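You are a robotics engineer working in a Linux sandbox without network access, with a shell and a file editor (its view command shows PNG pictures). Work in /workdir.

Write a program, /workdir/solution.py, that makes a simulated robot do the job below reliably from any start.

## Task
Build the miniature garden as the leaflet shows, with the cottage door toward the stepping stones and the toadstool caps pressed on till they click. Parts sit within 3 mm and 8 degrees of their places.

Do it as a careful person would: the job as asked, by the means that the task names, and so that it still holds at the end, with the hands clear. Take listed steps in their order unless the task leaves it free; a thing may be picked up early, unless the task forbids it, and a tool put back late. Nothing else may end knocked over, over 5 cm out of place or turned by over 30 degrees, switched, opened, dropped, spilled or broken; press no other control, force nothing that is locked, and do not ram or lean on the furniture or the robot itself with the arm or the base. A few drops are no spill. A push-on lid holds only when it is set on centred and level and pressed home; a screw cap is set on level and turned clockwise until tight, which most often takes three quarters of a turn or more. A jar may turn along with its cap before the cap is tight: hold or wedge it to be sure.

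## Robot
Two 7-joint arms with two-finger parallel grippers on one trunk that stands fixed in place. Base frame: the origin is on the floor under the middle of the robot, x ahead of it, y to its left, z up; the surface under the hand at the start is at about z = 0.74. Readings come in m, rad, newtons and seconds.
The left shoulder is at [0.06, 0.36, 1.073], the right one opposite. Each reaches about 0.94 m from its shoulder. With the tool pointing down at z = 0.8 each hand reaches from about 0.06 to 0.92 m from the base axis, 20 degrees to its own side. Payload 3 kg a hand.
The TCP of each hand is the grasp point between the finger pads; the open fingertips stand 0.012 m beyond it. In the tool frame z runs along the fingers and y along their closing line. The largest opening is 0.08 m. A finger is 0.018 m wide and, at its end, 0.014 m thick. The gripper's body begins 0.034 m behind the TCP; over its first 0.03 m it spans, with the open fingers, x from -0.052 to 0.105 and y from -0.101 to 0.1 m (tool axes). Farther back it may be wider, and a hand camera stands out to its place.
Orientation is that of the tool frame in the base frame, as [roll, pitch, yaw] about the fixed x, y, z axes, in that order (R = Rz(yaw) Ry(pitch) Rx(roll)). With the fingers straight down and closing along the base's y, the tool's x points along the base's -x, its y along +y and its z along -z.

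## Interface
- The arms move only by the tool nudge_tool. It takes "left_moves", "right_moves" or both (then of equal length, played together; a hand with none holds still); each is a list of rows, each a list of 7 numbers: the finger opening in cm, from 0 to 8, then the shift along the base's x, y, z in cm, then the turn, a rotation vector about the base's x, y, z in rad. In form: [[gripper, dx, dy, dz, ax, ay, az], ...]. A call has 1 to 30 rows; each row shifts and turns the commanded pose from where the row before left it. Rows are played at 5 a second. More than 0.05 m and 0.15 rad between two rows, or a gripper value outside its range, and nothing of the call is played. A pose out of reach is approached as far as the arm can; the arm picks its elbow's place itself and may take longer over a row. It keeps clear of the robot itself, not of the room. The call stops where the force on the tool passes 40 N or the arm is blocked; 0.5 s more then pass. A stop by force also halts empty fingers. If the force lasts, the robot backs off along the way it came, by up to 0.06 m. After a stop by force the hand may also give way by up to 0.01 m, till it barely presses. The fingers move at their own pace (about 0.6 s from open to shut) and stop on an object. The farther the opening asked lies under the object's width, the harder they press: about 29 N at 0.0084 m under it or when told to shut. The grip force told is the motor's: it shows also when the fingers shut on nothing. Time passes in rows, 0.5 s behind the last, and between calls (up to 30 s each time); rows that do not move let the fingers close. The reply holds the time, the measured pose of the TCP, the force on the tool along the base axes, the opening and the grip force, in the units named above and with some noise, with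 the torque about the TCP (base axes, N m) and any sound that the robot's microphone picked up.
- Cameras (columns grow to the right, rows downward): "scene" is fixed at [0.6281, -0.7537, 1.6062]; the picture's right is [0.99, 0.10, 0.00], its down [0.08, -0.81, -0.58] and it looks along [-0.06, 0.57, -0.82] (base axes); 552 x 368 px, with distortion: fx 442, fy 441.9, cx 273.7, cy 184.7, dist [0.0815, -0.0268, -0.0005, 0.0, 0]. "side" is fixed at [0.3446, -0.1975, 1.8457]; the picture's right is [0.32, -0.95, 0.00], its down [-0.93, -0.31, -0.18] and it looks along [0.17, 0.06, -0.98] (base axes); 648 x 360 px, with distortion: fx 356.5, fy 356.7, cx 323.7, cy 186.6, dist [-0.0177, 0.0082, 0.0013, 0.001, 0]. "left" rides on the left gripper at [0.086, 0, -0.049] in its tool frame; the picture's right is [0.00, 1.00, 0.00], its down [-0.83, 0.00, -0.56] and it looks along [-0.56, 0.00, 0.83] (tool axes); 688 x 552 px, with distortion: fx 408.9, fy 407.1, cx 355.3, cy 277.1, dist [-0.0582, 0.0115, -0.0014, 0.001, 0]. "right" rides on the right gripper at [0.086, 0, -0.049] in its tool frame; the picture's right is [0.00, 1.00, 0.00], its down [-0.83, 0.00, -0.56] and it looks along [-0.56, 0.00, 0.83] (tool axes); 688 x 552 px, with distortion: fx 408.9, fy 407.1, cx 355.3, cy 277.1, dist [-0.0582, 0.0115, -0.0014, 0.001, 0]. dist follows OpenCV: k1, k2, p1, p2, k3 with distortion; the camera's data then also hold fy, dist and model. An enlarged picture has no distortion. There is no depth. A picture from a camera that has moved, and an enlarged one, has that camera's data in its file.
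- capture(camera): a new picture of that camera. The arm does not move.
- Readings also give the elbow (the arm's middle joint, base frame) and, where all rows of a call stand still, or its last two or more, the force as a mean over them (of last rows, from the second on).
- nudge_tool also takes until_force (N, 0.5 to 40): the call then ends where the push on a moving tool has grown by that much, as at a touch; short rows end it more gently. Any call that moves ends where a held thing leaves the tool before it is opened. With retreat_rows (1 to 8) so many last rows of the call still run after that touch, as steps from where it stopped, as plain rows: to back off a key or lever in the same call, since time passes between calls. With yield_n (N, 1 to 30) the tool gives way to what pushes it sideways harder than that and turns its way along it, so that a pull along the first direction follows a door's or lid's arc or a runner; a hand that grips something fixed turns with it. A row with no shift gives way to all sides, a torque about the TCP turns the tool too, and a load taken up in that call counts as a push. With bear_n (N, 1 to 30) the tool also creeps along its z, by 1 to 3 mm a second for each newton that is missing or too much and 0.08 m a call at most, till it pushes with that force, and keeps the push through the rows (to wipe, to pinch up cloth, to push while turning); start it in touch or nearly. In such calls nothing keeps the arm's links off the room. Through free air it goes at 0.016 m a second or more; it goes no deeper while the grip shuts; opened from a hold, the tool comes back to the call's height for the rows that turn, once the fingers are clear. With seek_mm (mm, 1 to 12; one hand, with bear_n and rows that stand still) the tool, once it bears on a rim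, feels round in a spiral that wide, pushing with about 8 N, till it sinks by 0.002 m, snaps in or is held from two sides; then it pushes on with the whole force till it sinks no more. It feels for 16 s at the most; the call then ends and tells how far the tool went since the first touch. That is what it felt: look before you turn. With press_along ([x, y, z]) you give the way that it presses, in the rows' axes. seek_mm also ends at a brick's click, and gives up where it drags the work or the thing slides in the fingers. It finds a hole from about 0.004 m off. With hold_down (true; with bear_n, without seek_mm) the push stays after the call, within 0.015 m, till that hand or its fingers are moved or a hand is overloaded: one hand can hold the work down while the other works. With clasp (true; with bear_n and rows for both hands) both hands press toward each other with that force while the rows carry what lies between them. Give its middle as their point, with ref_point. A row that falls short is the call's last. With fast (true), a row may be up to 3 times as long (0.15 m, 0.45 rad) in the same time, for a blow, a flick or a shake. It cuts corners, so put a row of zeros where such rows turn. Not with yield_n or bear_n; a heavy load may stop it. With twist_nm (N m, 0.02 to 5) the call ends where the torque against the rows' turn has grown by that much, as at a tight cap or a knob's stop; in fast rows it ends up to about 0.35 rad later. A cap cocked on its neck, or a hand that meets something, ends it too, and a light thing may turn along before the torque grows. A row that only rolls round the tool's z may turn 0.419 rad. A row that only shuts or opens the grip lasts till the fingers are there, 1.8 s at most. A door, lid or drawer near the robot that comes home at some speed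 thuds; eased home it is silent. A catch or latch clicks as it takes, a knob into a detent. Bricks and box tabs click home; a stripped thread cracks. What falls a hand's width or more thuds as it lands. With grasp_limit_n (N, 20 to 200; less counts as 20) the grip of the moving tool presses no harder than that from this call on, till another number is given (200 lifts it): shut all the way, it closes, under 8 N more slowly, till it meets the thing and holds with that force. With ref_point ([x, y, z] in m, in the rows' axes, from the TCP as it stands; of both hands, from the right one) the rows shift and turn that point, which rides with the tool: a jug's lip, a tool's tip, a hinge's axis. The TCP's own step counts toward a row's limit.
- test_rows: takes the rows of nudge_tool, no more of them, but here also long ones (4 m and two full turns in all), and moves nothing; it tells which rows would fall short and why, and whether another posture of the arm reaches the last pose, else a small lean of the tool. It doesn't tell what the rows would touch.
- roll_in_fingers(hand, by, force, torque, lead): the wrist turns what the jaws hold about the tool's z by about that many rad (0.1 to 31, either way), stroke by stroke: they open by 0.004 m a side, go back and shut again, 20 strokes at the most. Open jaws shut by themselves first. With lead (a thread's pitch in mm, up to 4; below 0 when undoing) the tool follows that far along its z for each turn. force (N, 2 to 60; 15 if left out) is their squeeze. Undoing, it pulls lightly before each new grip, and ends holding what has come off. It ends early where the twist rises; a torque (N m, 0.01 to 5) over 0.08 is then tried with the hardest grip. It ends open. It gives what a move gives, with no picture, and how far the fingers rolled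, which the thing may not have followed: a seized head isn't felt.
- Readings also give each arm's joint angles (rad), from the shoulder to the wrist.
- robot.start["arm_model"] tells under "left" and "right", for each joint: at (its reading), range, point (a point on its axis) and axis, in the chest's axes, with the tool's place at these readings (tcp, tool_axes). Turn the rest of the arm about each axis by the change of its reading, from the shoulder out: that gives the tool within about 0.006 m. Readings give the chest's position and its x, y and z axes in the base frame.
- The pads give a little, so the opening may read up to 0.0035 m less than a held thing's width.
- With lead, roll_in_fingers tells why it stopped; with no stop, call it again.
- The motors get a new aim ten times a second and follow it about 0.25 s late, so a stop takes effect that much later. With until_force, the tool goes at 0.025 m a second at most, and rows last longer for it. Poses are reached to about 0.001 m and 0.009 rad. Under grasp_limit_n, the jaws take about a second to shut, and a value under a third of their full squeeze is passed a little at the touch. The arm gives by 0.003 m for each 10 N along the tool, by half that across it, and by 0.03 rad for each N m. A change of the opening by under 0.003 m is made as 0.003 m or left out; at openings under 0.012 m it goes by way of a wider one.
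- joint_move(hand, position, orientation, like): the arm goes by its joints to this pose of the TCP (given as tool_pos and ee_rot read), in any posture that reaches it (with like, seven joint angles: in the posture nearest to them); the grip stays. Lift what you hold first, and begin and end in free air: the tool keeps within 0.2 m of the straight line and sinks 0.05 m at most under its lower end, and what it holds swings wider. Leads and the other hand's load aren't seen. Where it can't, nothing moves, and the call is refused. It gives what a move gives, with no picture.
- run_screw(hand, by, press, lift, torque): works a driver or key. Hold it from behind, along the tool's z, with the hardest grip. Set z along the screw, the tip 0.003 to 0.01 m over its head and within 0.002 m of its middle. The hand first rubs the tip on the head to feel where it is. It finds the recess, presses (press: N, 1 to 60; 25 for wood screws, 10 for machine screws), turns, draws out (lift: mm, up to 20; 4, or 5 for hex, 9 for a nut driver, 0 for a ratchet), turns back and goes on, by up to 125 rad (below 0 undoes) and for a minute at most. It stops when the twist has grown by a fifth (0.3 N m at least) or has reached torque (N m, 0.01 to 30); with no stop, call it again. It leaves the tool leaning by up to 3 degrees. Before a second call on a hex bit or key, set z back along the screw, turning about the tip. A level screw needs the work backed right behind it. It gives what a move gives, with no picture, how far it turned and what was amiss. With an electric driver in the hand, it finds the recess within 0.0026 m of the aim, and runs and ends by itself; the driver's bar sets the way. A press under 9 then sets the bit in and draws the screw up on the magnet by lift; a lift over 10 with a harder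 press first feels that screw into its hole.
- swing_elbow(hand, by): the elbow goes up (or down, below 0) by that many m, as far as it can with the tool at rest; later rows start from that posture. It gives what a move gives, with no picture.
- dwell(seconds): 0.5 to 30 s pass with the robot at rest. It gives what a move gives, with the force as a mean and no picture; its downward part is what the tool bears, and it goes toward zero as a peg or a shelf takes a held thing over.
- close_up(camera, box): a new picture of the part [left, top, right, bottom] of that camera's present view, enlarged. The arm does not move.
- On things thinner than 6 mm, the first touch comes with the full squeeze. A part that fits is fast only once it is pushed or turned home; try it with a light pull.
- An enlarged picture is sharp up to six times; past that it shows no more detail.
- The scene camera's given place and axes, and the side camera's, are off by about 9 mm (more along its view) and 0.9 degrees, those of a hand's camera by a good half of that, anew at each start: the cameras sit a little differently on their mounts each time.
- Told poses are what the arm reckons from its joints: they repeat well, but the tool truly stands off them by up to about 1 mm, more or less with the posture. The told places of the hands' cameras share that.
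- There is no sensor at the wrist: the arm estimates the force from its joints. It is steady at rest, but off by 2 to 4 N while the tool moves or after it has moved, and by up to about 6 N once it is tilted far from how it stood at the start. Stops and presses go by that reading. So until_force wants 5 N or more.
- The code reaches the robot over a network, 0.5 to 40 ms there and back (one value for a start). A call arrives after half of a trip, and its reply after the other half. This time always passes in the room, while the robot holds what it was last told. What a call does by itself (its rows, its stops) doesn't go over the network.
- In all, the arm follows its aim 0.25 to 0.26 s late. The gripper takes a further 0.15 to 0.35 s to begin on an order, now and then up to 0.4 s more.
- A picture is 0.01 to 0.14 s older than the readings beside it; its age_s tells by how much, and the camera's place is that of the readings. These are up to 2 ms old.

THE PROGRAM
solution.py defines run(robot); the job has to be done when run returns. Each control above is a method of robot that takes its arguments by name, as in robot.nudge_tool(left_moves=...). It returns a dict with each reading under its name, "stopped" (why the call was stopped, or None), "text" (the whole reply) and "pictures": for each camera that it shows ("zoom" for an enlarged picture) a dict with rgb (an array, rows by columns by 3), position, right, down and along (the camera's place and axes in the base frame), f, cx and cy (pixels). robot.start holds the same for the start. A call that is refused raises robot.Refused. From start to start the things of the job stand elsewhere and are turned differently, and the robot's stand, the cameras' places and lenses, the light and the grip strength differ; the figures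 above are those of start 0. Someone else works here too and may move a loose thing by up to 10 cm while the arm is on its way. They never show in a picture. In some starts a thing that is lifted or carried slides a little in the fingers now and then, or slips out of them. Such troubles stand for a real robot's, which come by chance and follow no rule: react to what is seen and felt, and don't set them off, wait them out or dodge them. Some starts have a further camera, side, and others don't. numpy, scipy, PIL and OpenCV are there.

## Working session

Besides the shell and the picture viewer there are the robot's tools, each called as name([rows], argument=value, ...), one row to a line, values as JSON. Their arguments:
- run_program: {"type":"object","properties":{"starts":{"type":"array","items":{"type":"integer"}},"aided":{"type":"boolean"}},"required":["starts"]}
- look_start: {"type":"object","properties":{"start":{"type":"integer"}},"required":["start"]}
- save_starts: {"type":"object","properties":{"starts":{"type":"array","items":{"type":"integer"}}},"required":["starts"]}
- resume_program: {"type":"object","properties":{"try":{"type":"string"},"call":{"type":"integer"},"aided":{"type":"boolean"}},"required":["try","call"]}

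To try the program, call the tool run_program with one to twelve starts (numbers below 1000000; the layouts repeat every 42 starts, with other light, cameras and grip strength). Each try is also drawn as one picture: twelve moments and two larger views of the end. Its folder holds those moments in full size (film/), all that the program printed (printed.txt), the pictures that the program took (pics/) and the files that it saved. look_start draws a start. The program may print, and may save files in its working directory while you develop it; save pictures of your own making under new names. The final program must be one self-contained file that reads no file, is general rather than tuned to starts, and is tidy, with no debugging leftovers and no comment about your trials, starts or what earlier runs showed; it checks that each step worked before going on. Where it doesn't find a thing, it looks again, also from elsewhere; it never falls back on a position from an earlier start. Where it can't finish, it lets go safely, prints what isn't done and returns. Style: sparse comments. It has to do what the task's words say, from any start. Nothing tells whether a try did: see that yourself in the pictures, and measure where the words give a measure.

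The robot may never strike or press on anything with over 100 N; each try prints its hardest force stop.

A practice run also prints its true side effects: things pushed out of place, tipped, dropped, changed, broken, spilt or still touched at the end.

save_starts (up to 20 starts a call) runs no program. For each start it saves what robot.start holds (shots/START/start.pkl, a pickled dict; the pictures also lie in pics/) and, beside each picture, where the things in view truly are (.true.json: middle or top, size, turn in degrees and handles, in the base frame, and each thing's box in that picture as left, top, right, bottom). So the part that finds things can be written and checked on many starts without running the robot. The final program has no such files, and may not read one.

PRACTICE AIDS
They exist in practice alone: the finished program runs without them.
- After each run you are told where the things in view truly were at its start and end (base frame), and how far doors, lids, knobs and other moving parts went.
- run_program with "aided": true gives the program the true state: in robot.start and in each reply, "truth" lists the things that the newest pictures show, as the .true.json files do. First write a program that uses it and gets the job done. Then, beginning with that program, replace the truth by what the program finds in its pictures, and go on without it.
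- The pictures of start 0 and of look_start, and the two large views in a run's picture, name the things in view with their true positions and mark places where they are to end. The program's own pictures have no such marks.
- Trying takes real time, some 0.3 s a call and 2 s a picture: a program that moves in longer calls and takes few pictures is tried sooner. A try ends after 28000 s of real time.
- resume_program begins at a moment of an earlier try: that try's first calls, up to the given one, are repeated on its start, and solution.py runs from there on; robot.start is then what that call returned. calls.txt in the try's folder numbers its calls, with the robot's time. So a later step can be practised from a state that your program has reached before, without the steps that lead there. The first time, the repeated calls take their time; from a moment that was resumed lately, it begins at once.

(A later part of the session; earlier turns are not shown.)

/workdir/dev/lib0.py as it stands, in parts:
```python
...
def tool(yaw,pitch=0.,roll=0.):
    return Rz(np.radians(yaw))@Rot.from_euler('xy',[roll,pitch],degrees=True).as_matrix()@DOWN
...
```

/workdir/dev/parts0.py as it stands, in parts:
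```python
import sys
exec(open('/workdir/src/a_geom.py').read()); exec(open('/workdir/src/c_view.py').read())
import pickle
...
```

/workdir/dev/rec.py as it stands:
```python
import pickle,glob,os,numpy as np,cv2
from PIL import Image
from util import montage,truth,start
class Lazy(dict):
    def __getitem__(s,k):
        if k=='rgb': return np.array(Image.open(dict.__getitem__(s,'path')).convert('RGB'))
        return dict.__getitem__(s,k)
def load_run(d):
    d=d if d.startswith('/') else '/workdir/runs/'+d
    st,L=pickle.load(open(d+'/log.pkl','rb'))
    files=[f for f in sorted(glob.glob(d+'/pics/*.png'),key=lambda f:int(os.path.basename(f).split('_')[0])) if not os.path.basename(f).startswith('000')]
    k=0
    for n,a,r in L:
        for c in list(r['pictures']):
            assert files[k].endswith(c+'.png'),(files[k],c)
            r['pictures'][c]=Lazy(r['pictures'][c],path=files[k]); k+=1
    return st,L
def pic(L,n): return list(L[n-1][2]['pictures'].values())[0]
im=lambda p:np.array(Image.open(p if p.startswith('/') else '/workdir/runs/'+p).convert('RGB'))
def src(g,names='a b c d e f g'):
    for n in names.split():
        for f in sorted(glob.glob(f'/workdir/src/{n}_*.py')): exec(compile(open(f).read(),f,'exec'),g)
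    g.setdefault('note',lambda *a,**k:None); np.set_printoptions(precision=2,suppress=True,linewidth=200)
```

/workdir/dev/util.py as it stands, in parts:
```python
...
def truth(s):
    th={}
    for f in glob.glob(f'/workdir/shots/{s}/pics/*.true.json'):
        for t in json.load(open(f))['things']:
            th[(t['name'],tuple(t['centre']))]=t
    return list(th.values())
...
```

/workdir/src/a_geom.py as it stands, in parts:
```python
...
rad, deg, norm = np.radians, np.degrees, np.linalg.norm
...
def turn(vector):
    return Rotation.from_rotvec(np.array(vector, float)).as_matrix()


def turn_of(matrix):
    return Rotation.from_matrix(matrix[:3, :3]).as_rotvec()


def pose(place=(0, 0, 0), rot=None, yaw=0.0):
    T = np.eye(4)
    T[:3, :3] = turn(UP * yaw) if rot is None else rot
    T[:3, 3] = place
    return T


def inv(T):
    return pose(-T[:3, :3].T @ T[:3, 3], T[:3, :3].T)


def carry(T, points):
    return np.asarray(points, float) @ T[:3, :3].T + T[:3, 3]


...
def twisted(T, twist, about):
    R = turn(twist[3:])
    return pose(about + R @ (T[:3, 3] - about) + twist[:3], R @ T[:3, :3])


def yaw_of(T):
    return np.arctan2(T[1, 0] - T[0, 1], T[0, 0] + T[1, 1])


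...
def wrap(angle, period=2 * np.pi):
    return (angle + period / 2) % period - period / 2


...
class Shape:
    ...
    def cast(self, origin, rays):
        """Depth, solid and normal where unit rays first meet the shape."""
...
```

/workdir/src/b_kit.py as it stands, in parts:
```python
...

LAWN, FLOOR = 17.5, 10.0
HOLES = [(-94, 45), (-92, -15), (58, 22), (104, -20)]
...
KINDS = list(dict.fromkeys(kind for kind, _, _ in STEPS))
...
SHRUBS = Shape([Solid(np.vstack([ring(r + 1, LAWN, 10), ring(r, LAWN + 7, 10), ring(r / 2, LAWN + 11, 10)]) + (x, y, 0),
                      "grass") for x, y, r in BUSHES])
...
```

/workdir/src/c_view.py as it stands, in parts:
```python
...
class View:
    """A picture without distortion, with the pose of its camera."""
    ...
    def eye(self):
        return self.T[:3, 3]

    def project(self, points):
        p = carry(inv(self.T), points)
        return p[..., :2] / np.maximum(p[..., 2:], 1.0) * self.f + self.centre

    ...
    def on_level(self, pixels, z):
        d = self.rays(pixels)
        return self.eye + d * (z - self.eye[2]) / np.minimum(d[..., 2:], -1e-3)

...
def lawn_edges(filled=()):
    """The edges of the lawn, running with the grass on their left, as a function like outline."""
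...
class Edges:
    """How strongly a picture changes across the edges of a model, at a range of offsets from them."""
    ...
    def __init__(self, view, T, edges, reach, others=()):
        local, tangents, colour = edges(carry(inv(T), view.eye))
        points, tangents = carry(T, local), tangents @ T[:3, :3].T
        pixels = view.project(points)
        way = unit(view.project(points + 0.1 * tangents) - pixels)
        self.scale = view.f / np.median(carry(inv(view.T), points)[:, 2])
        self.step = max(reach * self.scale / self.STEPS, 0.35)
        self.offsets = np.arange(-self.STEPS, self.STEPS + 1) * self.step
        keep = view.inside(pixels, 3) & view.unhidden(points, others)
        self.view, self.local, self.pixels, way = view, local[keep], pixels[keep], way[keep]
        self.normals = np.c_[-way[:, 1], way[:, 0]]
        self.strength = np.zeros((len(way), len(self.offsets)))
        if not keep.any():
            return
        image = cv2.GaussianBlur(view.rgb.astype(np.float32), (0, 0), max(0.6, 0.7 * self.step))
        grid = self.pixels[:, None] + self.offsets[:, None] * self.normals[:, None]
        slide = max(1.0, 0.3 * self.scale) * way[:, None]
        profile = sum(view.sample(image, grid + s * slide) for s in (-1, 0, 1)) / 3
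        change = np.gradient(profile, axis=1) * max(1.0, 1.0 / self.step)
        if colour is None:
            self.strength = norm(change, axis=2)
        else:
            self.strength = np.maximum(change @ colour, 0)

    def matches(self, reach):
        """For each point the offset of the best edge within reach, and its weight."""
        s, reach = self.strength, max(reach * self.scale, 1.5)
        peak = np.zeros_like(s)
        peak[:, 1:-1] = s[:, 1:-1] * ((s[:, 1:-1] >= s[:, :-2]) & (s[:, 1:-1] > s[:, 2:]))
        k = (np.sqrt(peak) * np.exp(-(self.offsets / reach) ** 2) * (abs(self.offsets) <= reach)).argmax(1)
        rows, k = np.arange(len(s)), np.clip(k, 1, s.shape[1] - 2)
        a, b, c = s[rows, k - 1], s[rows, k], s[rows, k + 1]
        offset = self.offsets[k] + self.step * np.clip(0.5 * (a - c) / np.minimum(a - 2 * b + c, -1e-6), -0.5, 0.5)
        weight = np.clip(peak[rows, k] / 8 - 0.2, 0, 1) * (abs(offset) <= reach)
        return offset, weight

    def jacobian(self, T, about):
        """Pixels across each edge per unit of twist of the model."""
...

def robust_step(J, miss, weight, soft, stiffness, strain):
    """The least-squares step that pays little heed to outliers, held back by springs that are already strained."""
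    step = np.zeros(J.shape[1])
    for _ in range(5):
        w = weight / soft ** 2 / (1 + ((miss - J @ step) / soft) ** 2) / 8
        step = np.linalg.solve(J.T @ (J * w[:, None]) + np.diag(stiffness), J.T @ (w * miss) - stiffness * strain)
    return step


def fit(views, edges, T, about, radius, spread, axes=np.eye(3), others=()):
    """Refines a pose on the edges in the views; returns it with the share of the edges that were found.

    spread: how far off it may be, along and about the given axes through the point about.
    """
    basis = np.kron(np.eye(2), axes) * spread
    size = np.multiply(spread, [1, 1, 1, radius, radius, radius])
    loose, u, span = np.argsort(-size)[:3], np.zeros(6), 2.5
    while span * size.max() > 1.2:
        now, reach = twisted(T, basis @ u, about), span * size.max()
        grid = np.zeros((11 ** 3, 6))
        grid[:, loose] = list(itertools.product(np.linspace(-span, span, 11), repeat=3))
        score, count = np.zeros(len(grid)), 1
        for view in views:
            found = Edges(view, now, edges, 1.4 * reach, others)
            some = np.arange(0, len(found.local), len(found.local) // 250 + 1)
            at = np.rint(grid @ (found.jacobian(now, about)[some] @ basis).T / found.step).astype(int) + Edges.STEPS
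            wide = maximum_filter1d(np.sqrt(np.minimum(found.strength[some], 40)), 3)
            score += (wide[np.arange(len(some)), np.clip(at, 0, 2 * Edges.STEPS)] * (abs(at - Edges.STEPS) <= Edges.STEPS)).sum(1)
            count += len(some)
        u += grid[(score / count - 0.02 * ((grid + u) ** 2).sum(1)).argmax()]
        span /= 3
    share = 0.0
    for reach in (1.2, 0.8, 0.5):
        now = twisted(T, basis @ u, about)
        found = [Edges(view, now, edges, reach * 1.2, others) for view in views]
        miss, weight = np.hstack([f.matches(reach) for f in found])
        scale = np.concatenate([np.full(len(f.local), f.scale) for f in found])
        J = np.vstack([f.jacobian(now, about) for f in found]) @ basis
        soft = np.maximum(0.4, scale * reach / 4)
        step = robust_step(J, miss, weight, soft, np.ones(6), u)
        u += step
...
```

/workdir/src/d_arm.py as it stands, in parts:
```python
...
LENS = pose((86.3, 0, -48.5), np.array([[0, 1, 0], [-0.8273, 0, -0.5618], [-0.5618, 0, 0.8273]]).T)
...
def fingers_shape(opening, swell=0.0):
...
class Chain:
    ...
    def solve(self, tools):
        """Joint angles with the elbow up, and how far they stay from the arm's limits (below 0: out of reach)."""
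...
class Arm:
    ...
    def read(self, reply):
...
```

```bash
cd /workdir; python3 - <<'E'
s=open('src/c_view.py').read()
i=s.index("def robust_step")
s=s[:i]+'''def robust_step(J, miss, weight, soft, stiffness, strain):
    """The least-squares step that pays little heed to outliers, held back by springs that are already strained."""
    step = np.zeros(J.shape[1])
    for _ in range(5):
        w = weight / soft ** 2 / (1 + ((miss - J @ step) / soft) ** 2) / 8
        step = np.linalg.solve(J.T @ (J * w[:, None]) + np.diag(stiffness), J.T @ (w * miss) - stiffness * strain)
    return step


def fit(views, edges, T, about, radius, spread, axes=np.eye(3), others=()):
    """Refines a pose on the edges in the views; returns it with the share of the edges that were found.

    spread: how far off it may be, along and about the given axes through the point about.
    """
    basis = np.kron(np.eye(2), axes) * spread
    size = np.multiply(spread, [1, 1, 1, radius, radius, radius])

    def scan(u, span):
        now, grid = twisted(T, basis @ u, about), np.zeros((11 ** 3, 6))
        grid[:, np.argsort(-size)[:3]] = list(itertools.product(np.linspace(-span, span, 11), repeat=3))
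        score, count = np.zeros(len(grid)), 1
        for view in views:
            found = Edges(view, now, edges, 1.4 * span * size.max(), others)
            some = np.arange(0, len(found.local), len(found.local) // 250 + 1)
            at = np.rint(grid @ (found.jacobian(now, about)[some] @ basis).T / found.step).astype(int) + Edges.STEPS
            wide = maximum_filter1d(found.trust(found.strength[some]), 3)
            wide[:, [0, -1]] = 0
            score, count = score + wide[np.arange(len(some)), np.clip(at, 0, 2 * Edges.STEPS)].sum(1), count + len(some)
        return u + grid[np.argsort(0.005 * ((grid + u) ** 2).sum(1) - score / count)]

    def polish(u):
        for reach in (1.2, 0.8, 0.5):
            now = twisted(T, basis @ u, about)
            found = [Edges(view, now, edges, reach * 1.2, others) for view in views]
            miss, weight = np.hstack([f.matches(reach) for f in found])
            scale = np.concatenate([np.full(len(f.local), f.scale) for f in found])
            J = np.vstack([f.jacobian(now, about) for f in found]) @ basis
            step = robust_step(J, miss, weight, np.maximum(0.4, scale * reach / 4), np.ones(6), u)
            u = u + step
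        near = abs(miss - J @ step) < np.maximum(0.9, 0.3 * scale)
        return (weight * near).sum() / (len(miss) + 5) - 0.004 * u @ u, (np.sqrt(weight) * near).sum() / (len(miss) + 5), u

    guesses, ranked = [np.zeros(6)], scan(np.zeros(6), 2.5)
    for _ in range(2):
        guesses.append(scan(ranked[0], 0.8)[0] if size.max() > 1.5 else ranked[0])
        ranked = ranked[norm(ranked - ranked[0], axis=1) > 1.6]
    _, share, u = max(map(polish, guesses), key=lambda result: result[0])
    return twisted(T, basis @ u, about), share


def calibrate(views, seen, base, mount, firmness):
    """Finds how a hand's camera sits on its mount, together with the base's pose, from views of the empty base.

    seen: where the base appears to be in each view; firmness: how well the height of the table is known.
    """
    edges, moved = lawn_edges(), np.zeros(10)
    stiffness = 1 / np.array([50, 50, firmness, 1, 5, 5, 5, 0.012, 0.012, 0.012]) ** 2
    found = [Edges(view, T, edges, 2.4, [(SHRUBS, T)]) for view, T in zip(views, seen)]
    for reach, soft in ((2, 10), (2, 3), (2, 1.5), (2, 1), (1.2, 0.6), (0.8, 0.4), (0.8, 0.4)):
        if soft <= 1:
            found = [Edges(view, base, edges, 1.2 * reach, [(SHRUBS, base)]) for view in views]
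        rows = []
        for view, f in zip(views, found):
            miss, weight = f.matches(reach)
            miss += ((f.pixels - view.project(carry(base, f.local))) * f.normals).sum(1)
            camera = -f.jacobian(base, view.eye) @ np.kron(np.eye(2), view.T[:3, :3])
            rows.append(np.c_[f.jacobian(base, base[:3, 3])[:, [0, 1, 2, 5]], camera, miss, weight])
        rows = np.vstack(rows)
        step = robust_step(rows[:, :10], rows[:, 10], rows[:, 11], soft, stiffness, moved)
        moved += step
        base = twisted(base, np.r_[step[:3], 0, 0, step[3]], base[:3, 3])
        mount = mount @ pose(step[4:7], turn(step[7:]))
        for view in views:
            view.T = view.told @ mount
    return base, mount, np.average(abs(rows[:, 10] - rows[:, :10] @ step) < 0.8, weights=rows[:, 11] + 0.1)
'''
s=s.replace('''        change = np.gradient(profile, axis=1) * max(1.0, 1.0 / self.step)
        if colour is None:
            self.strength = norm(change, axis=2)
        else:
            self.strength = np.maximum(change @ colour, 0)
''','''        change = np.gradient(profile, axis=1) * max(1.0, 1.0 / self.step)
        change *= 120 / (40 + profile.mean((1, 2), keepdims=True))
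        self.strength = norm(change, axis=2) if colour is None else np.maximum(change @ colour, 0)
        self.grain = max(np.percentile(norm(change, axis=2), 30), 1.0)

    def trust(self, strength):
        return 1 - 1 / (1 + (strength / (3 * self.grain)) ** 2)
''')
s=s.replace("        self.strength = np.zeros((len(way), len(self.offsets)))\n","        self.strength, self.grain = np.zeros((len(way), len(self.offsets))), 1.0\n")
s=s.replace("weight = np.clip(peak[rows, k] / 8 - 0.2, 0, 1) * (abs(offset) <= reach)","weight = self.trust(peak[rows, k]) * (abs(offset) <= reach)")
open('src/c_view.py','w').write(s)
E
cat > src/f_find.py <<'E'


# ---------------------------------------------------------------- finding things

class Survey:
    """A view from high above, with each pixel's colour taken relative to the table mat round it."""

    def __init__(self, view, table):
        self.view = view
        pixels = np.stack(np.meshgrid(*map(np.arange, view.size)), -1)
        colour = np.log(cv2.GaussianBlur(view.rgb.astype(np.float32), (0, 0), 0.6) + 8) @ HUES
        rays, hidden = view.rays(pixels[::4, ::4]), np.zeros(pixels[::4, ::4].shape[:2], np.uint8)
        for shape, T in view.blockers:
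            hidden |= np.isfinite(shape.cast(carry(inv(T), view.eye), rays.reshape(-1, 3) @ T[:3, :3])[0]).reshape(hidden.shape)
        self.known = view.valid & (cv2.resize(cv2.dilate(hidden, np.ones((5, 5))), tuple(map(int, view.size))) == 0)
        x, y, _ = np.moveaxis(view.on_level(pixels, table), -1, 0)
        mat = self.known & (x > 280) & (x < 800) & (y > -650) & (y < 450)
        ground = np.median(colour[mat if mat.sum() > 5000 else self.known], axis=0)
        for width, sigma in (((0.09, 0.12, 1.2), 10), ((0.05, 0.07, 0.35), 6), ((0.04, 0.06, 0.2), 4)):
            weight = (self.known & (norm((colour - ground) / width, axis=2) < 1)).astype(np.float32)
            sums = cv2.resize(np.dstack([colour * weight[..., None], weight]), None, None, 0.25, 0.25, cv2.INTER_AREA)
            sums = cv2.GaussianBlur(sums, (0, 0), sigma) + 0.01 * cv2.GaussianBlur(sums, (0, 0), 30) + 1e-5 * sums.mean((0, 1))
            ground = cv2.resize(sums[..., :3] / (sums[..., 3:] + 1e-12), tuple(map(int, view.size))).astype(np.float32)
        self.colour = colour - ground
E
sed -i 's/^class Survey:/HUES = np.array([[1, 0, 0.4], [-1, -1, 0.4], [0, 1, 0.2]], np.float32)\n\n\nclass Survey:/' src/f_find.py
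cat > dev/sv.py <<'E'
from rec import *
src(globals(),'a b c d e f')
import time
def world(s):
    th=truth(s); K={k.name:k for k in KINDS}
    P=lambda t: pose((t['centre'][0]*1000,t['centre'][1]*1000,740),yaw=rad(t['yaw']))
    return P([t for t in th if t['name']=='garden base'][0]),[(K[t['name']],P(t)) for t in th if t['name'] in K]
def views_of(s,run='010'):
    st,L=load_run(f'{run}_start{s}'); out={'right':[],'left':[]}
    for n,a,r in L:
        if n=='capture': out[a['camera']].append(View(r['pictures'][a['camera']]))
    return out
def block(v,swell=1.5): v.tool=v.told@inv(LENS); v.blockers=[(fingers_shape(80,swell),v.tool)]
E
cat > dev/t_cal.py <<'E'
from sv import *
M={}
for s in range(12):
    base,parts=world(s); V=views_of(s)
    for h,vs in V.items():
        vs=vs[2:]; t=time.time(); out=[]
        for v in vs: block(v,5)
        seen=[fit([v],lawn_edges(),base,base[:3,3],130,(6,6,4,.002,.002,.02))[0] for v in vs]
        for firm in (10,0.05):
            for v in vs: v.T=v.told
            b,m,q=calibrate(vs,seen,base,np.eye(4),firm)
            out.append('%s %.2f %s %s %.2f'%(b[:3,3]-base[:3,3],deg(wrap(yaw_of(b)-yaw_of(base))),m[:3,3],(turn_of(m)*1000).round(),q))
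        print(s,h[0],*out,round(time.time()-t,1),sep=' | '); M[s,h]=m
pickle.dump(M,open('mounts.pkl','wb'))
E
cd dev; python3 t_cal.py
```

```text
0 | r | [-0.25 -0.47 -0.75] -0.30 [-0.62  1.37 -0.72] [-4.  0. -7.] 0.99 | [-0.32 -0.44 -0.14] -0.31 [-0.56  1.76 -1.15] [-4.  0. -7.] 0.95 | 1.9
0 | l | [ 0.12 -0.62 -0.37] -0.14 [ 1.54 -0.34 -5.98] [ 2. -8.  5.] 0.95 | [ 0.08 -0.62 -0.08] -0.15 [ 1.49 -0.19 -6.24] [ 2. -8.  5.] 0.95 | 1.8
1 | r | [ 0.23  0.47 -0.64] 0.34 [ 3.64 -3.49 -2.17] [1. 0. 1.] 0.97 | [ 0.21  0.5  -0.13] 0.33 [ 3.67 -3.3  -2.63] [1. 0. 2.] 0.96 | 1.2
1 | l | [-0.39 -0.12 -0.87] 0.23 [2.95 0.78 1.68] [-5.  2. -5.] 0.98 | [-0.51 -0.17 -0.19] 0.23 [2.96 1.19 1.1 ] [-5.  2. -4.] 0.94 | 1.3
2 | r | [-0.11  0.67 -0.71] 0.39 [ 1.64 -4.1  -7.94] [-8.  2. -9.] 0.93 | [-0.19  0.76 -0.08] 0.34 [ 1.68 -3.57 -8.47] [-7.  2. -8.] 0.93 | 1.5
2 | l | [-1.09  0.39 -0.87] 0.41 [-3.22 -2.21  1.79] [ 4.  8. -6.] 0.95 | [-1.39  0.4  -0.06] 0.41 [-3.47 -1.56  1.07] [ 5.  8. -5.] 0.95 | 1.7
3 | r | [ 1.37 -0.6  -1.48] -0.14 [2.19 1.39 1.2 ] [-3.  0.  3.] 0.77 | [ 1.37 -0.07 -0.04] 0.00 [ 0.97  2.68 -0.39] [-2.  4.  2.] 0.71 | 1.4
3 | l | [ 0.65 -0.37 -0.41] -0.29 [ 4.09  3.23 -1.54] [ 6. -3.  1.] 0.83 | [ 0.62 -0.39 -0.05] -0.31 [ 4.04  3.45 -1.74] [ 7. -3.  1.] 0.81 | 1.5
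4 | r | [-0.77  0.13 -1.04] -0.12 [-0.88  5.26  6.8 ] [-14.   6.  -6.] 0.98 | [-0.83  0.27 -0.13] -0.27 [-0.75  5.53  5.96] [-14.   5.  -4.] 0.95 | 1.6
4 | l | [ 0.58 -0.24 -0.68] -0.22 [ 0.26 -0.35 -1.15] [-2. -6. -3.] 0.90 | [ 0.46 -0.25 -0.02] -0.29 [ 0.18 -0.17 -1.82] [-3. -6. -2.] 0.90 | 1.6
5 | r | [ 0.43  0.28 -0.1 ] 0.02 [-6.26  4.4  -9.46] [-8. 19.  5.] 0.93 | [ 0.42  0.3  -0.  ] 0.02 [-6.26  4.47 -9.55] [-8. 19.  6.] 0.93 | 2.5
5 | l | [-0.4   0.94 -0.49] 0.18 [3.28 2.7  9.  ] [-2.  8. -3.] 0.91 | [-0.46  0.91 -0.03] 0.11 [3.25 2.88 8.59] [-2.  8. -2.] 0.91 | 1.9
6 | r | [ 0.31  1.04 -1.3 ] -0.08 [ 5.33  0.88 -4.52] [-7. -8. -8.] 0.94 | [ 0.31  1.12 -0.14] -0.18 [ 5.26  1.48 -5.49] [-7. -8. -6.] 0.92 | 1.6
6 | l | [-0.39  0.17 -0.33] -0.07 [ 3.27 -0.86 -2.15] [ 1.  5. -8.] 0.96 | [-0.45  0.18 -0.04] -0.08 [ 3.21 -0.7  -2.38] [ 1.  5. -7.] 0.96 | 1.8
7 | r | [-0.32 -0.22 -0.09] 0.19 [-4.24 -6.57  4.79] [-9. 12.  4.] 0.96 | [-0.32 -0.22 -0.02] 0.19 [-4.23 -6.55  4.74] [-9. 12.  4.] 0.96 | 1.9
7 | l | [-0.88 -0.13 -0.34] 0.05 [-0.5   2.62  2.28] [-7.  8. -4.] 0.94 | [-0.94 -0.16 -0.05] 0.06 [-0.53  2.91  2.06] [-6.  8. -5.] 0.94 | 1.7
8 | r | [ 0.1  -0.59 -0.68] -0.05 [-1.88 -0.22  4.75] [  4. -14.  -0.] 0.89 | [ 0.04 -0.59 -0.05] -0.12 [-1.78  0.26  4.21] [  5. -14.   1.] 0.87 | 1.7
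8 | l | [-0.81 -0.33  0.32] -0.15 [-2.34  0.32 -6.43] [-2. -6.  4.] 0.77 | [-0.79 -0.32  0.03] -0.10 [-2.37  0.24 -6.14] [-2. -6.  3.] 0.77 | 1.7
9 | r | [-0.49  0.06 -1.45] -0.35 [ 4.43  4.53 -5.24] [ 3.  8. -0.] 0.92 | [-0.49  0.2  -0.08] -0.43 [ 4.57  4.73 -6.66] [3. 7. 1.] 0.89 | 1.4
9 | l | [0.61 1.22 1.37] -0.38 [ 3.65  3.34 -3.88] [-7. -1.  1.] 0.99 | [0.59 1.32 0.11] -0.17 [ 3.32  3.44 -2.69] [-4.  0. -2.] 0.93 | 1.4
10 | r | [ 0.37  0.57 -0.11] 0.08 [0.41 4.22 6.  ] [ 4. -7. -9.] 0.93 | [ 0.35  0.59 -0.02] 0.07 [0.42 4.29 5.9 ] [ 4. -7. -9.] 0.94 | 1.6
10 | l | [ 0.32  0.58 -0.31] 0.05 [-4.18  5.35  1.53] [ 6. -3.  4.] 0.88 | [ 0.29  0.53 -0.05] 0.02 [-4.17  5.5   1.3 ] [ 7. -3.  4.] 0.86 | 1.8
11 | r | [ 0.37  0.21 -0.21] -0.12 [ 3.71 -1.8   2.85] [12. -5.  1.] 0.95 | [ 0.33  0.23 -0.04] -0.13 [ 3.73 -1.67  2.72] [13. -5.  1.] 0.95 | 1.6
11 | l | [ 0.88 -0.35 -0.56] 0.12 [-2.71 -0.38  4.15] [-4.  1.  2.] 0.91 | [ 0.67 -0.38 -0.03] 0.11 [-2.89  0.09  3.72] [-3.  2.  2.] 0.91 | 1.3
```

```bash
cd /workdir; sed -i 's/^LAWN, FLOOR = 17.5, 10.0/LAWN, FLOOR = 17.0, 10.0/' src/b_kit.py; cd dev; cat > t1.py <<'E'
from sv import *
for s,h in ((3,'right'),(8,'left'),(9,'right'),(0,'right')):
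    base,parts=world(s); vs=views_of(s)[h][2:]
    for v in vs: block(v,5)
    seen=[fit([v],lawn_edges(),base,base[:3,3],130,(6,6,4,.002,.002,.02))[0] for v in vs]
    b,m,q=calibrate(vs,seen,base,np.eye(4),10); print(s,h,q)
    for v in vs:
        T,q=fit([v],lawn_edges(),b,b[:3,3],130,(1,1,1,.002,.002,.005),others=[(SHRUBS,b)])
        print(v.tool[:3,3],T[:3,3]-b[:3,3],turn_of(T@inv(b))*1000,round(q,2))
st,L=load_run('010_start3')
for n,a,r in L[:19]:
    if n=='capture': print(r['pictures'][a['camera']]['age_s'],end=' ')
E
python3 t1.py
```

```text
3 right 0.7779049040035101
[ 679.92 -100.17 1099.14] [-0.2   0.13 -0.58] [ 0.18  0.14 -0.55] 0.92
[ 520.51 -129.66 1119.62] [-2.48 -0.1  -0.93] [ 0.01  1.11 -0.36] 0.9
[477.7  -58.19 982.62] [ 0.58  1.17 -0.31] [ 1.62 -2.62 -0.45] 0.9
[560.14 -95.14 879.12] [ 0.04 -0.18  0.16] [ 1.41 -1.37  0.32] 0.88
[499.45 -38.5  863.22] [-1.08  0.02 -0.27] [ 2.35 -1.47 -0.26] 0.89
[547.61 -31.56 862.89] [-0.02  0.06  0.34] [2.1  1.73 0.14] 0.91
[445.31 -75.15 880.95] [-0.13 -0.08 -0.28] [ 1.03  0.71 -1.81] 0.85
8 left 0.7738778189306181
[ 679.78   99.41 1098.9 ] [-0.07 -0.19 -0.66] [-0.39 -0.47 -1.15] 0.92
[ 519.48  130.14 1119.8 ] [-1.41 -0.71 -1.62] [-0.56  0.72 -0.53] 0.91
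[533.47 -28.5  981.91] [ 0.82 -0.86  0.21] [-0.63 -0.88 -1.01] 0.88
[565.39 -75.17 877.73] [-0.05  0.07  0.2 ] [-0.07 -1.14  1.46] 0.82
[623.48  10.46 863.24] [-0.16  0.12 -0.19] [-1.89  0.05  0.2 ] 0.9
[ 537.34 -135.96  863.07] [-0.19 -0.21  0.03] [0.3  1.82 0.32] 0.92
[566.69  42.4  881.43] [ 0.13  0.19 -0.04] [-0.91  2.18  0.25] 0.85
9 right 0.9171889618335612
[ 679.76  -99.65 1099.37] [ 0.13 -0.05  0.1 ] [ 0.17 -0.04  0.14] 0.9
[ 519.56 -129.21 1119.17] [-0.33 -0.27  0.45] [-0.11  0.1   0.27] 0.89
[475.03 -63.94 983.05] [ 0.14 -0.08  0.24] [-0.96  0.1   0.53] 0.88
[ 505.92 -165.7   877.8 ] [-0.33  0.17  0.01] [0.3  1.5  1.49] 0.87
[548.33  21.8  863.6 ] [ 0.06 -0.11 -0.34] [ 1.02  1.63 -0.32] 0.89
[497.3  -98.17 862.91] [ 0.15 -0.02  0.08] [-1.02  1.67 -0.71] 0.87
[495.05 -15.75 881.97] [-0.06  0.07  0.54] [-1.32  1.36  0.72] 0.8
0 right 0.9851660382537758
[ 679.9  -100.41 1099.6 ] [ 0.04  0.13 -0.07] [0.13 0.05 0.42] 0.94
[ 519.89 -130.77 1120.2 ] [-0.3  -0.2   0.35] [ 0.3  -0.65  0.11] 0.94
[525.05 -54.54 982.59] [-0.05 -0.16 -0.26] [-0.35 -1.34  1.  ] 0.92
[ 469.11 -102.86  878.51] [0.03 0.03 0.1 ] [ 1.44 -0.09  0.23] 0.93
[664.72 -51.48 876.3 ] [-0.01  0.11 -0.17] [ 0.25 -0.13 -0.05] 0.93
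[449.59 -39.4  862.4 ] [-0.01  0.06 -0.26] [-0.55  2.3  -0.56] 0.94
[631.19 -65.14 881.59] [ 0.08 -0.08  0.08] [-0.71  2.66  0.33] 0.94
0.129 0.13 0.119 0.11 0.117 0.112 0.13 0.109 0.119 
```

```bash
cd /workdir && ls && ls src dev && wc -l src/*.py dev/*.py && cat src/a_geom.py src/b_kit.py
```

```text
dev
pics
runs
shots
solution.py
src
start0
dev:
ba0.py
build.py
cal0.pkl
feas.py
lib0.py
meas.py
mounts.pkl
parts0.py
rec.py
shim.py
sv.py
t1.py
t_cal.py
util.py
x_survey.py

src:
a_geom.py
b_kit.py
c_view.py
d_arm.py
e_plan.py
f_find.py
g_job.py
  139 src/a_geom.py
  142 src/b_kit.py
  221 src/c_view.py
  206 src/d_arm.py
  114 src/e_plan.py
   27 src/f_find.py
  211 src/g_job.py
   46 dev/ba0.py
   23 dev/build.py
   27 dev/feas.py
   32 dev/lib0.py
   35 dev/meas.py
   82 dev/parts0.py
   23 dev/rec.py
   49 dev/shim.py
   13 dev/sv.py
   12 dev/t1.py
   14 dev/t_cal.py
   31 dev/util.py
   11 dev/x_survey.py
 1458 total
"""Builds the miniature garden. All lengths are in mm; poses are 4 x 4 matrices in the robot's base frame."""
import itertools

import cv2
import numpy as np
from scipy.ndimage import maximum_filter1d
from scipy.spatial import ConvexHull, cKDTree
from scipy.spatial.transform import Rotation

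rad, deg, norm = np.radians, np.degrees, np.linalg.norm
UP = np.array([0.0, 0.0, 1.0])


# ---------------------------------------------------------------- geometry

def turn(vector):
    return Rotation.from_rotvec(np.array(vector, float)).as_matrix()


def turn_of(matrix):
    return Rotation.from_matrix(matrix[:3, :3]).as_rotvec()


def pose(place=(0, 0, 0), rot=None, yaw=0.0):
    T = np.eye(4)
    T[:3, :3] = turn(UP * yaw) if rot is None else rot
    T[:3, 3] = place
    return T


def inv(T):
    return pose(-T[:3, :3].T @ T[:3, 3], T[:3, :3].T)


def carry(T, points):
    return np.asarray(points, float) @ T[:3, :3].T + T[:3, 3]


def shifted(T, by):
    return pose(T[:3, 3] + by, T[:3, :3])


def twisted(T, twist, about):
    R = turn(twist[3:])
    return pose(about + R @ (T[:3, 3] - about) + twist[:3], R @ T[:3, :3])


def yaw_of(T):
    return np.arctan2(T[1, 0] - T[0, 1], T[0, 0] + T[1, 1])


def tilt_of(T):
    return np.arccos(np.clip(T[2, 2], -1, 1))


def wrap(angle, period=2 * np.pi):
    return (angle + period / 2) % period - period / 2


def unit(v):
    return v / np.maximum(norm(v, axis=-1, keepdims=True), 1e-12)


class Solid:
    """A convex body of one material."""

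    def __init__(self, points, material):
        self.points, self.material = np.array(points, float), material
        hull = ConvexHull(self.points)
        eq = hull.equations
        self.planes = eq[np.unique(eq.round(4), axis=0, return_index=True)[1]]
        a, k = np.nonzero(hull.neighbors > np.arange(len(eq))[:, None])
        b = hull.neighbors[a, k]
        ends = np.c_[hull.simplices[a, (k + 1) % 3], hull.simplices[a, (k + 2) % 3]]
        bent = (eq[a, :3] * eq[b, :3]).sum(1) < 0.99999
        self.ends, self.sides = ends[bent], np.stack([eq[a[bent]], eq[b[bent]]], 1)


class Shape:
    """A rigid thing made of convex solids."""

    def __init__(self, solids):
        self.solids = solids
        self.points = np.vstack([s.points for s in solids])
        self.low, self.high = self.points.min(0), self.points.max(0)
        self.middle = (self.low + self.high) / 2
        self.radius = norm(self.points - self.middle, axis=1).max()
        self.planes = np.vstack([s.planes for s in solids])
        self.first = np.cumsum([0] + [len(s.planes) for s in solids[:-1]])
        offsets = np.cumsum([0] + [len(s.points) for s in solids[:-1]])
        self.ends = np.vstack([s.ends + o for s, o in zip(solids, offsets)])
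        self.sides = np.vstack([s.sides for s in solids])
        self.materials = np.array([s.material for s in solids])

    def cast(self, origin, rays):
        """Depth, solid and normal where unit rays first meet the shape."""
        depth, solid, normal = np.full(len(rays), np.inf), np.full(len(rays), -1), np.zeros((len(rays), 3))
        near = np.nonzero(norm(np.cross(rays, self.middle - origin), axis=1) < self.radius)[0]
        if len(near):
            slope = rays[near] @ self.planes[:, :3].T
            t = -(self.planes[:, :3] @ origin + self.planes[:, 3]) / np.where(abs(slope) < 1e-9, 1e-9, slope)
            entry = np.where(slope < -1e-9, t, -np.inf)
            enter = np.maximum.reduceat(entry, self.first, axis=1)
            leave = np.minimum.reduceat(np.where(slope < -1e-9, np.inf, t), self.first, axis=1)
            enter[(enter > leave) | (enter < 0)] = np.inf
            depth[near] = enter.min(1)
            met = np.isfinite(depth[near])
            solid[near[met]] = enter[met].argmin(1)
            normal[near[met]] = self.planes[(entry[met] == depth[near[met], None]).argmax(1), :3]
        return depth, solid, normal

    def distance(self, points):
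        """A lower bound of the points' distances from the shape, negative inside."""
        return np.maximum.reduceat(points @ self.planes[:, :3].T + self.planes[:, 3], self.first, axis=1).min(1)


def box(xs, ys, zs, material):
    return Solid(list(itertools.product(xs, ys, zs)), material)


def pm(half, middle=0.0):
    return middle - half, middle + half


def ring(r, z, n=32, phase=0.0):
    a = phase + np.arange(n) * 2 * np.pi / n
    return np.c_[r * np.cos(a), r * np.sin(a), np.full(n, z)]


def lathe(profile, material, n=32, phase=0.0):
    return Solid(np.vstack([ring(r, z, n, phase) for r, z in profile]), material)


def square(profile, material):
    return lathe([(w / np.sqrt(2), z) for w, z in profile], material, 4, np.pi / 4)


def prism(outline, span, axis, material):
    return Solid([np.insert(np.array(p, float), axis, s) for p in outline for s in span], material)


# ---------------------------------------------------------------- the kit

LAWN, FLOOR = 17.0, 10.0
HOLES = [(-94, 45), (-92, -15), (58, 22), (104, -20)]
SLOTS = [(-20, 40, 49, 41), (35, -40, 67, 27), (-88, -66, 57, 13), (92, 66, 57, 13)]
STONES = [(-20, 8), (-26, -8), (-22, -24), (-12, -39)]
BUSHES = [(22, 68, 12), (-41, -69, 12), (108, -64, 15)]


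def scalloped(profile, material):
    rings = [(ring(out, z, 12), ring(dent, z, 12, np.pi / 12), z) for out, dent, z in profile]
    return [Solid([p for out, dent, z in rings for p in (out[k], dent[k], dent[k - 1], (0, 0, z))], material)
            for k in range(12)]


def cottage_solids():
    arch = [(-10 + 7 * np.cos(a), 31.3 + 4.5 * np.sin(a)) for a in np.linspace(0, np.pi, 7)]
    solids = [box(pm(24), pm(20), (1, 12), "grey"), box(pm(23), pm(19), (0, 1), "grey"),
              prism([(-17, 12), (-3, 12)] + arch, (-20.6, -20), 1, "door"),
              box(pm(6, 11), (-20.5, -20), (26, 38.5), "yellow")]
    for s in (-1, 1):
        solids += [box(pm(23.95), (s * 19.95, s * 16.4), (12, 51.7), "cream"),
                   box((s * 23.95, s * 20.4), pm(19.95), (12, 51.7), "cream"),
                   box((s * 24, s * 24.5), pm(6), (26, 38.5), "yellow")]
    return solids


def roof_solids():
    gable = [(-25, 7.1), (25, 7.1), (-25, 11), (25, 11), (0, 30.9)]
    solids = [box(pm(20), pm(16), (0, 7.1), "tile")]
    for s in (-1, 1):
        solids += [prism(gable, (s * 5.75, s * 26.95), 0, "tile"),
                   prism([(s * 25, 7.1), (s * 25, 11), (s * 5.75, 7.1), (s * 5.75, 26.3)], pm(5.75), 0, "tile")]
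    return solids


def bridge_solids():
    def rail(x):
        return 33.5 - 6.5 * (x / 27) ** 2

    def deck(x):
        return 20.4 - 9.4 * (x / 33) ** 2

    planks, rails = np.linspace(-33, 33, 10), np.linspace(-28.3, 28.3, 7)
    solids = [box(pm(33), pm(13), (1, 7.5), "blue"), box(pm(32), pm(12), (0, 1), "blue")]
    solids += [prism([(x, deck(x) - d) for x in ends for d in (0, 2.6)], pm(13), 1, "plank")
               for ends in zip(planks, planks[1:])]
    for y in pm(11.5):
        solids += [box(pm(1.45, x), pm(1.45, y), (deck(x) - 1, rail(x)), "rail") for x in (-26, -9, 9, 26)]
        solids += [Solid([(x, y + u, rail(x) + v) for x in ends for u, v, _ in ring(1.55, 0, 10)], "rail")
                   for ends in zip(rails, rails[1:])]
    return solids


def fence_solids():
    solids = [box(pm(28), pm(6), (1, 7.5), "grass"), box(pm(27), pm(5), (0, 1), "grass")]
    solids += [prism([(x - 3, 7.5), (x + 3, 7.5), (x - 3, 33.5), (x + 3, 33.5), (x, 37.4)], pm(1.9), 1, "white")
               for x in (np.arange(6) - 2.5) * 9.6]
    return solids + [box(pm(24), pm(0.9), pm(1.5, z), "white") for z in (15, 28)]


class Kind:
    """A kind of part.

    period: the turn after which it looks the same (0: round); keyed: whether its turn matters in the garden.
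    grips: (directions of the closing line in degrees, width, heights of the pads, shifts across, penalty).
    entry: how far it sinks from first touch to its seat.
    """

    def __init__(self, name, solids, period, keyed, entry, grips):
        self.name, self.shape, self.keyed, self.entry, self.grips = name, Shape(solids), keyed, entry, grips
        self.period = rad(period)
        self.cloud = skin(self.shape, 4.0)
        self.span = norm(self.shape.points[:, :2], axis=1).max()

    def edges(self, eye):
        return outline(self.shape, eye, 0.8)


def skin(shape, spacing):
    """Points spread over the convex hull of a shape."""
    points = [shape.points[ConvexHull(shape.points).vertices]]
    for a, b, c in shape.points[ConvexHull(shape.points).simplices]:
        n = int(max(norm(b - a), norm(c - a), norm(c - b)) / spacing * 2) + 1
        u, v = np.nonzero(np.add.outer(np.arange(n + 1), np.arange(n + 1)) <= n)
        points.append(a + np.outer(u, b - a) / n + np.outer(v, c - a) / n)
    points = np.vstack(points)
    return points[np.unique((points / spacing).round(), axis=0, return_index=True)[1]]


ANY, SQUARE, ACROSS, ALONG = range(0, 360, 10), range(0, 360, 90), (90, 270), (0, 180)
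TRUNK = Kind("fir trunk", [lathe([(7, 0), (8, 1), (8, 8), (7.5, 30)], "bark"),
                           lathe([(4, 30), (4, 66), (2.5, 68)], "bark")],
             0, False, 7.5, [(ANY, 8, (46,), (0,), 0)])
COTTAGE = Kind("cottage", cottage_solids(), 360, True, 7.5,
               [(ACROSS, 40, (41,), (0,), 0), (ALONG, 48, (43,), (0,), 0.3)])
TIER = Kind("lower fir tier", scalloped([(26.9, 25.1, 0), (26.9, 25.1, 8.8), (12, 12, 23.8)], "darkfir")
            + [lathe([(4.5, 23), (4.5, 23.82)], "black")],
            30, False, 38, [(range(15, 360, 30), 52, (10.5, 12, 13.5), (0,), 0)])
ROOF = Kind("cottage roof", roof_solids(), 180, True, 7,
            [(ALONG, 54, (18,), (0,), 0), (ACROSS, 50, (11.5, 14), (0,), 3)])
TOP = Kind("fir top", scalloped([(19.65, 18.5, 0), (19.65, 18.6, 8.3), (10.4, 10.2, 20)], "fir")
           + [lathe([(10.4, 20), (0.1, 41.8)], "fir", 24)],
           30, False, 14, [(range(15, 360, 30), 38, (10.5, 12, 13.5), (0,), 0)])
CHIMNEY = Kind("chimney", [square([(8.6, 0), (10.6, 1), (10.6, 29.1)], "grey"),
                           square([(14, 29.1), (14, 37.7)], "stone"), lathe([(3.8, 37), (3.8, 37.8)], "black")],
               90, True, 16, [(SQUARE, 14, (33,), (0,), 0)])
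LAMP = Kind("lamp post", [lathe([(7, 0), (8, 1), (8, 9), (3, 14)], "black"), lathe([(3, 14), (3, 44.5)], "black"),
                          square([(12.6, 44.5), (12.6, 58)], "yellow"), square([(14.9, 58), (2.8, 66)], "black")],
            90, True, 7.5, [(SQUARE, 15, (47,), (0,), 0)])
BRIDGE = Kind("footbridge", bridge_solids(), 180, True, 7.5, [(ACROSS, 26, (26.5,), (0,), 0)])
FENCE = Kind("picket fence", fence_solids(), 180, True, 7.5,
             [(ACROSS, 4, (26,), (0, -10, 10, -19, 19), 0), (ALONG, 54, (25,), (0,), 2)])
STEM = Kind("toadstool stem", [lathe([(7, 0), (8, 1), (8, 9)], "cream"), lathe([(8, 9), (8.5, 14.3), (6, 28)], "cream"),
                               lathe([(3, 28), (3, 33), (1.8, 34.8)], "cream")],
            0, False, 7.5, [(ANY, 17, (18.5, 21), (0,), 0)])
CAP = Kind("toadstool cap", [lathe([(16, 0), (16, 8.8), (14.2, 12), (11.1, 15.3), (6, 17.6), (0.5, 18.5)], "red")],
           0, False, 7, [(ANY, 32, (10.5, 12, 13.5), (0,), 0)])

# The leaflet's order: kind, seat in the base's frame, and the earlier step that it rests on.
STEPS = [(TRUNK, (-94, 45, FLOOR), None), (COTTAGE, (-20, 40, FLOOR), None),
         (TIER, (-94, 45, 40), 0), (ROOF, (-20, 40, 55), 1),
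         (TOP, (-94, 45, 64), 0), (CHIMNEY, (-20, 40, 70), 3),
         (LAMP, (104, -20, FLOOR), None), (BRIDGE, (35, -40, FLOOR), None),
         (FENCE, (-88, -66, FLOOR), None), (FENCE, (92, 66, FLOOR), None),
         (STEM, (-92, -15, FLOOR), None), (STEM, (58, 22, FLOOR), None),
         (CAP, (-92, -15, 38), 10), (CAP, (58, 22, 38), 11)]
KINDS = list(dict.fromkeys(kind for kind, _, _ in STEPS))

SLAB = Shape([box(pm(130), pm(85), (0, LAWN), "grass")])
SHRUBS = Shape([Solid(np.vstack([ring(r + 1, LAWN, 10), ring(r, LAWN + 7, 10), ring(r / 2, LAWN + 11, 10)]) + (x, y, 0),
                      "grass") for x, y, r in BUSHES])
BASE_CLOUD = np.vstack([ring(r * k, LAWN + h, 10) + (x, y, 0) for x, y, r in BUSHES for k, h in ((1, 1), (0.5, 6))])

# The leaflet's frame: on the table under the middle of its front edge, x pointing behind it.
LEAN = np.array([0.5, 0, 0.866])
BOARD = Shape([prism([(0, 5), (4, 2.5), (148.5, 262.2), (152.5, 259.7)], pm(210), 1, "white")])
STAND = Shape([box((2, 200), pm(210), (0, 4), "white"), prism([(4, 4), (200, 4), (120, 205)], pm(8), 1, "white")])
LEAFLET_CLOUD = np.vstack([skin(Shape([s]), 8.0) for s in BOARD.solids + STAND.solids])
LEAFLET_DEPTH = 215
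```

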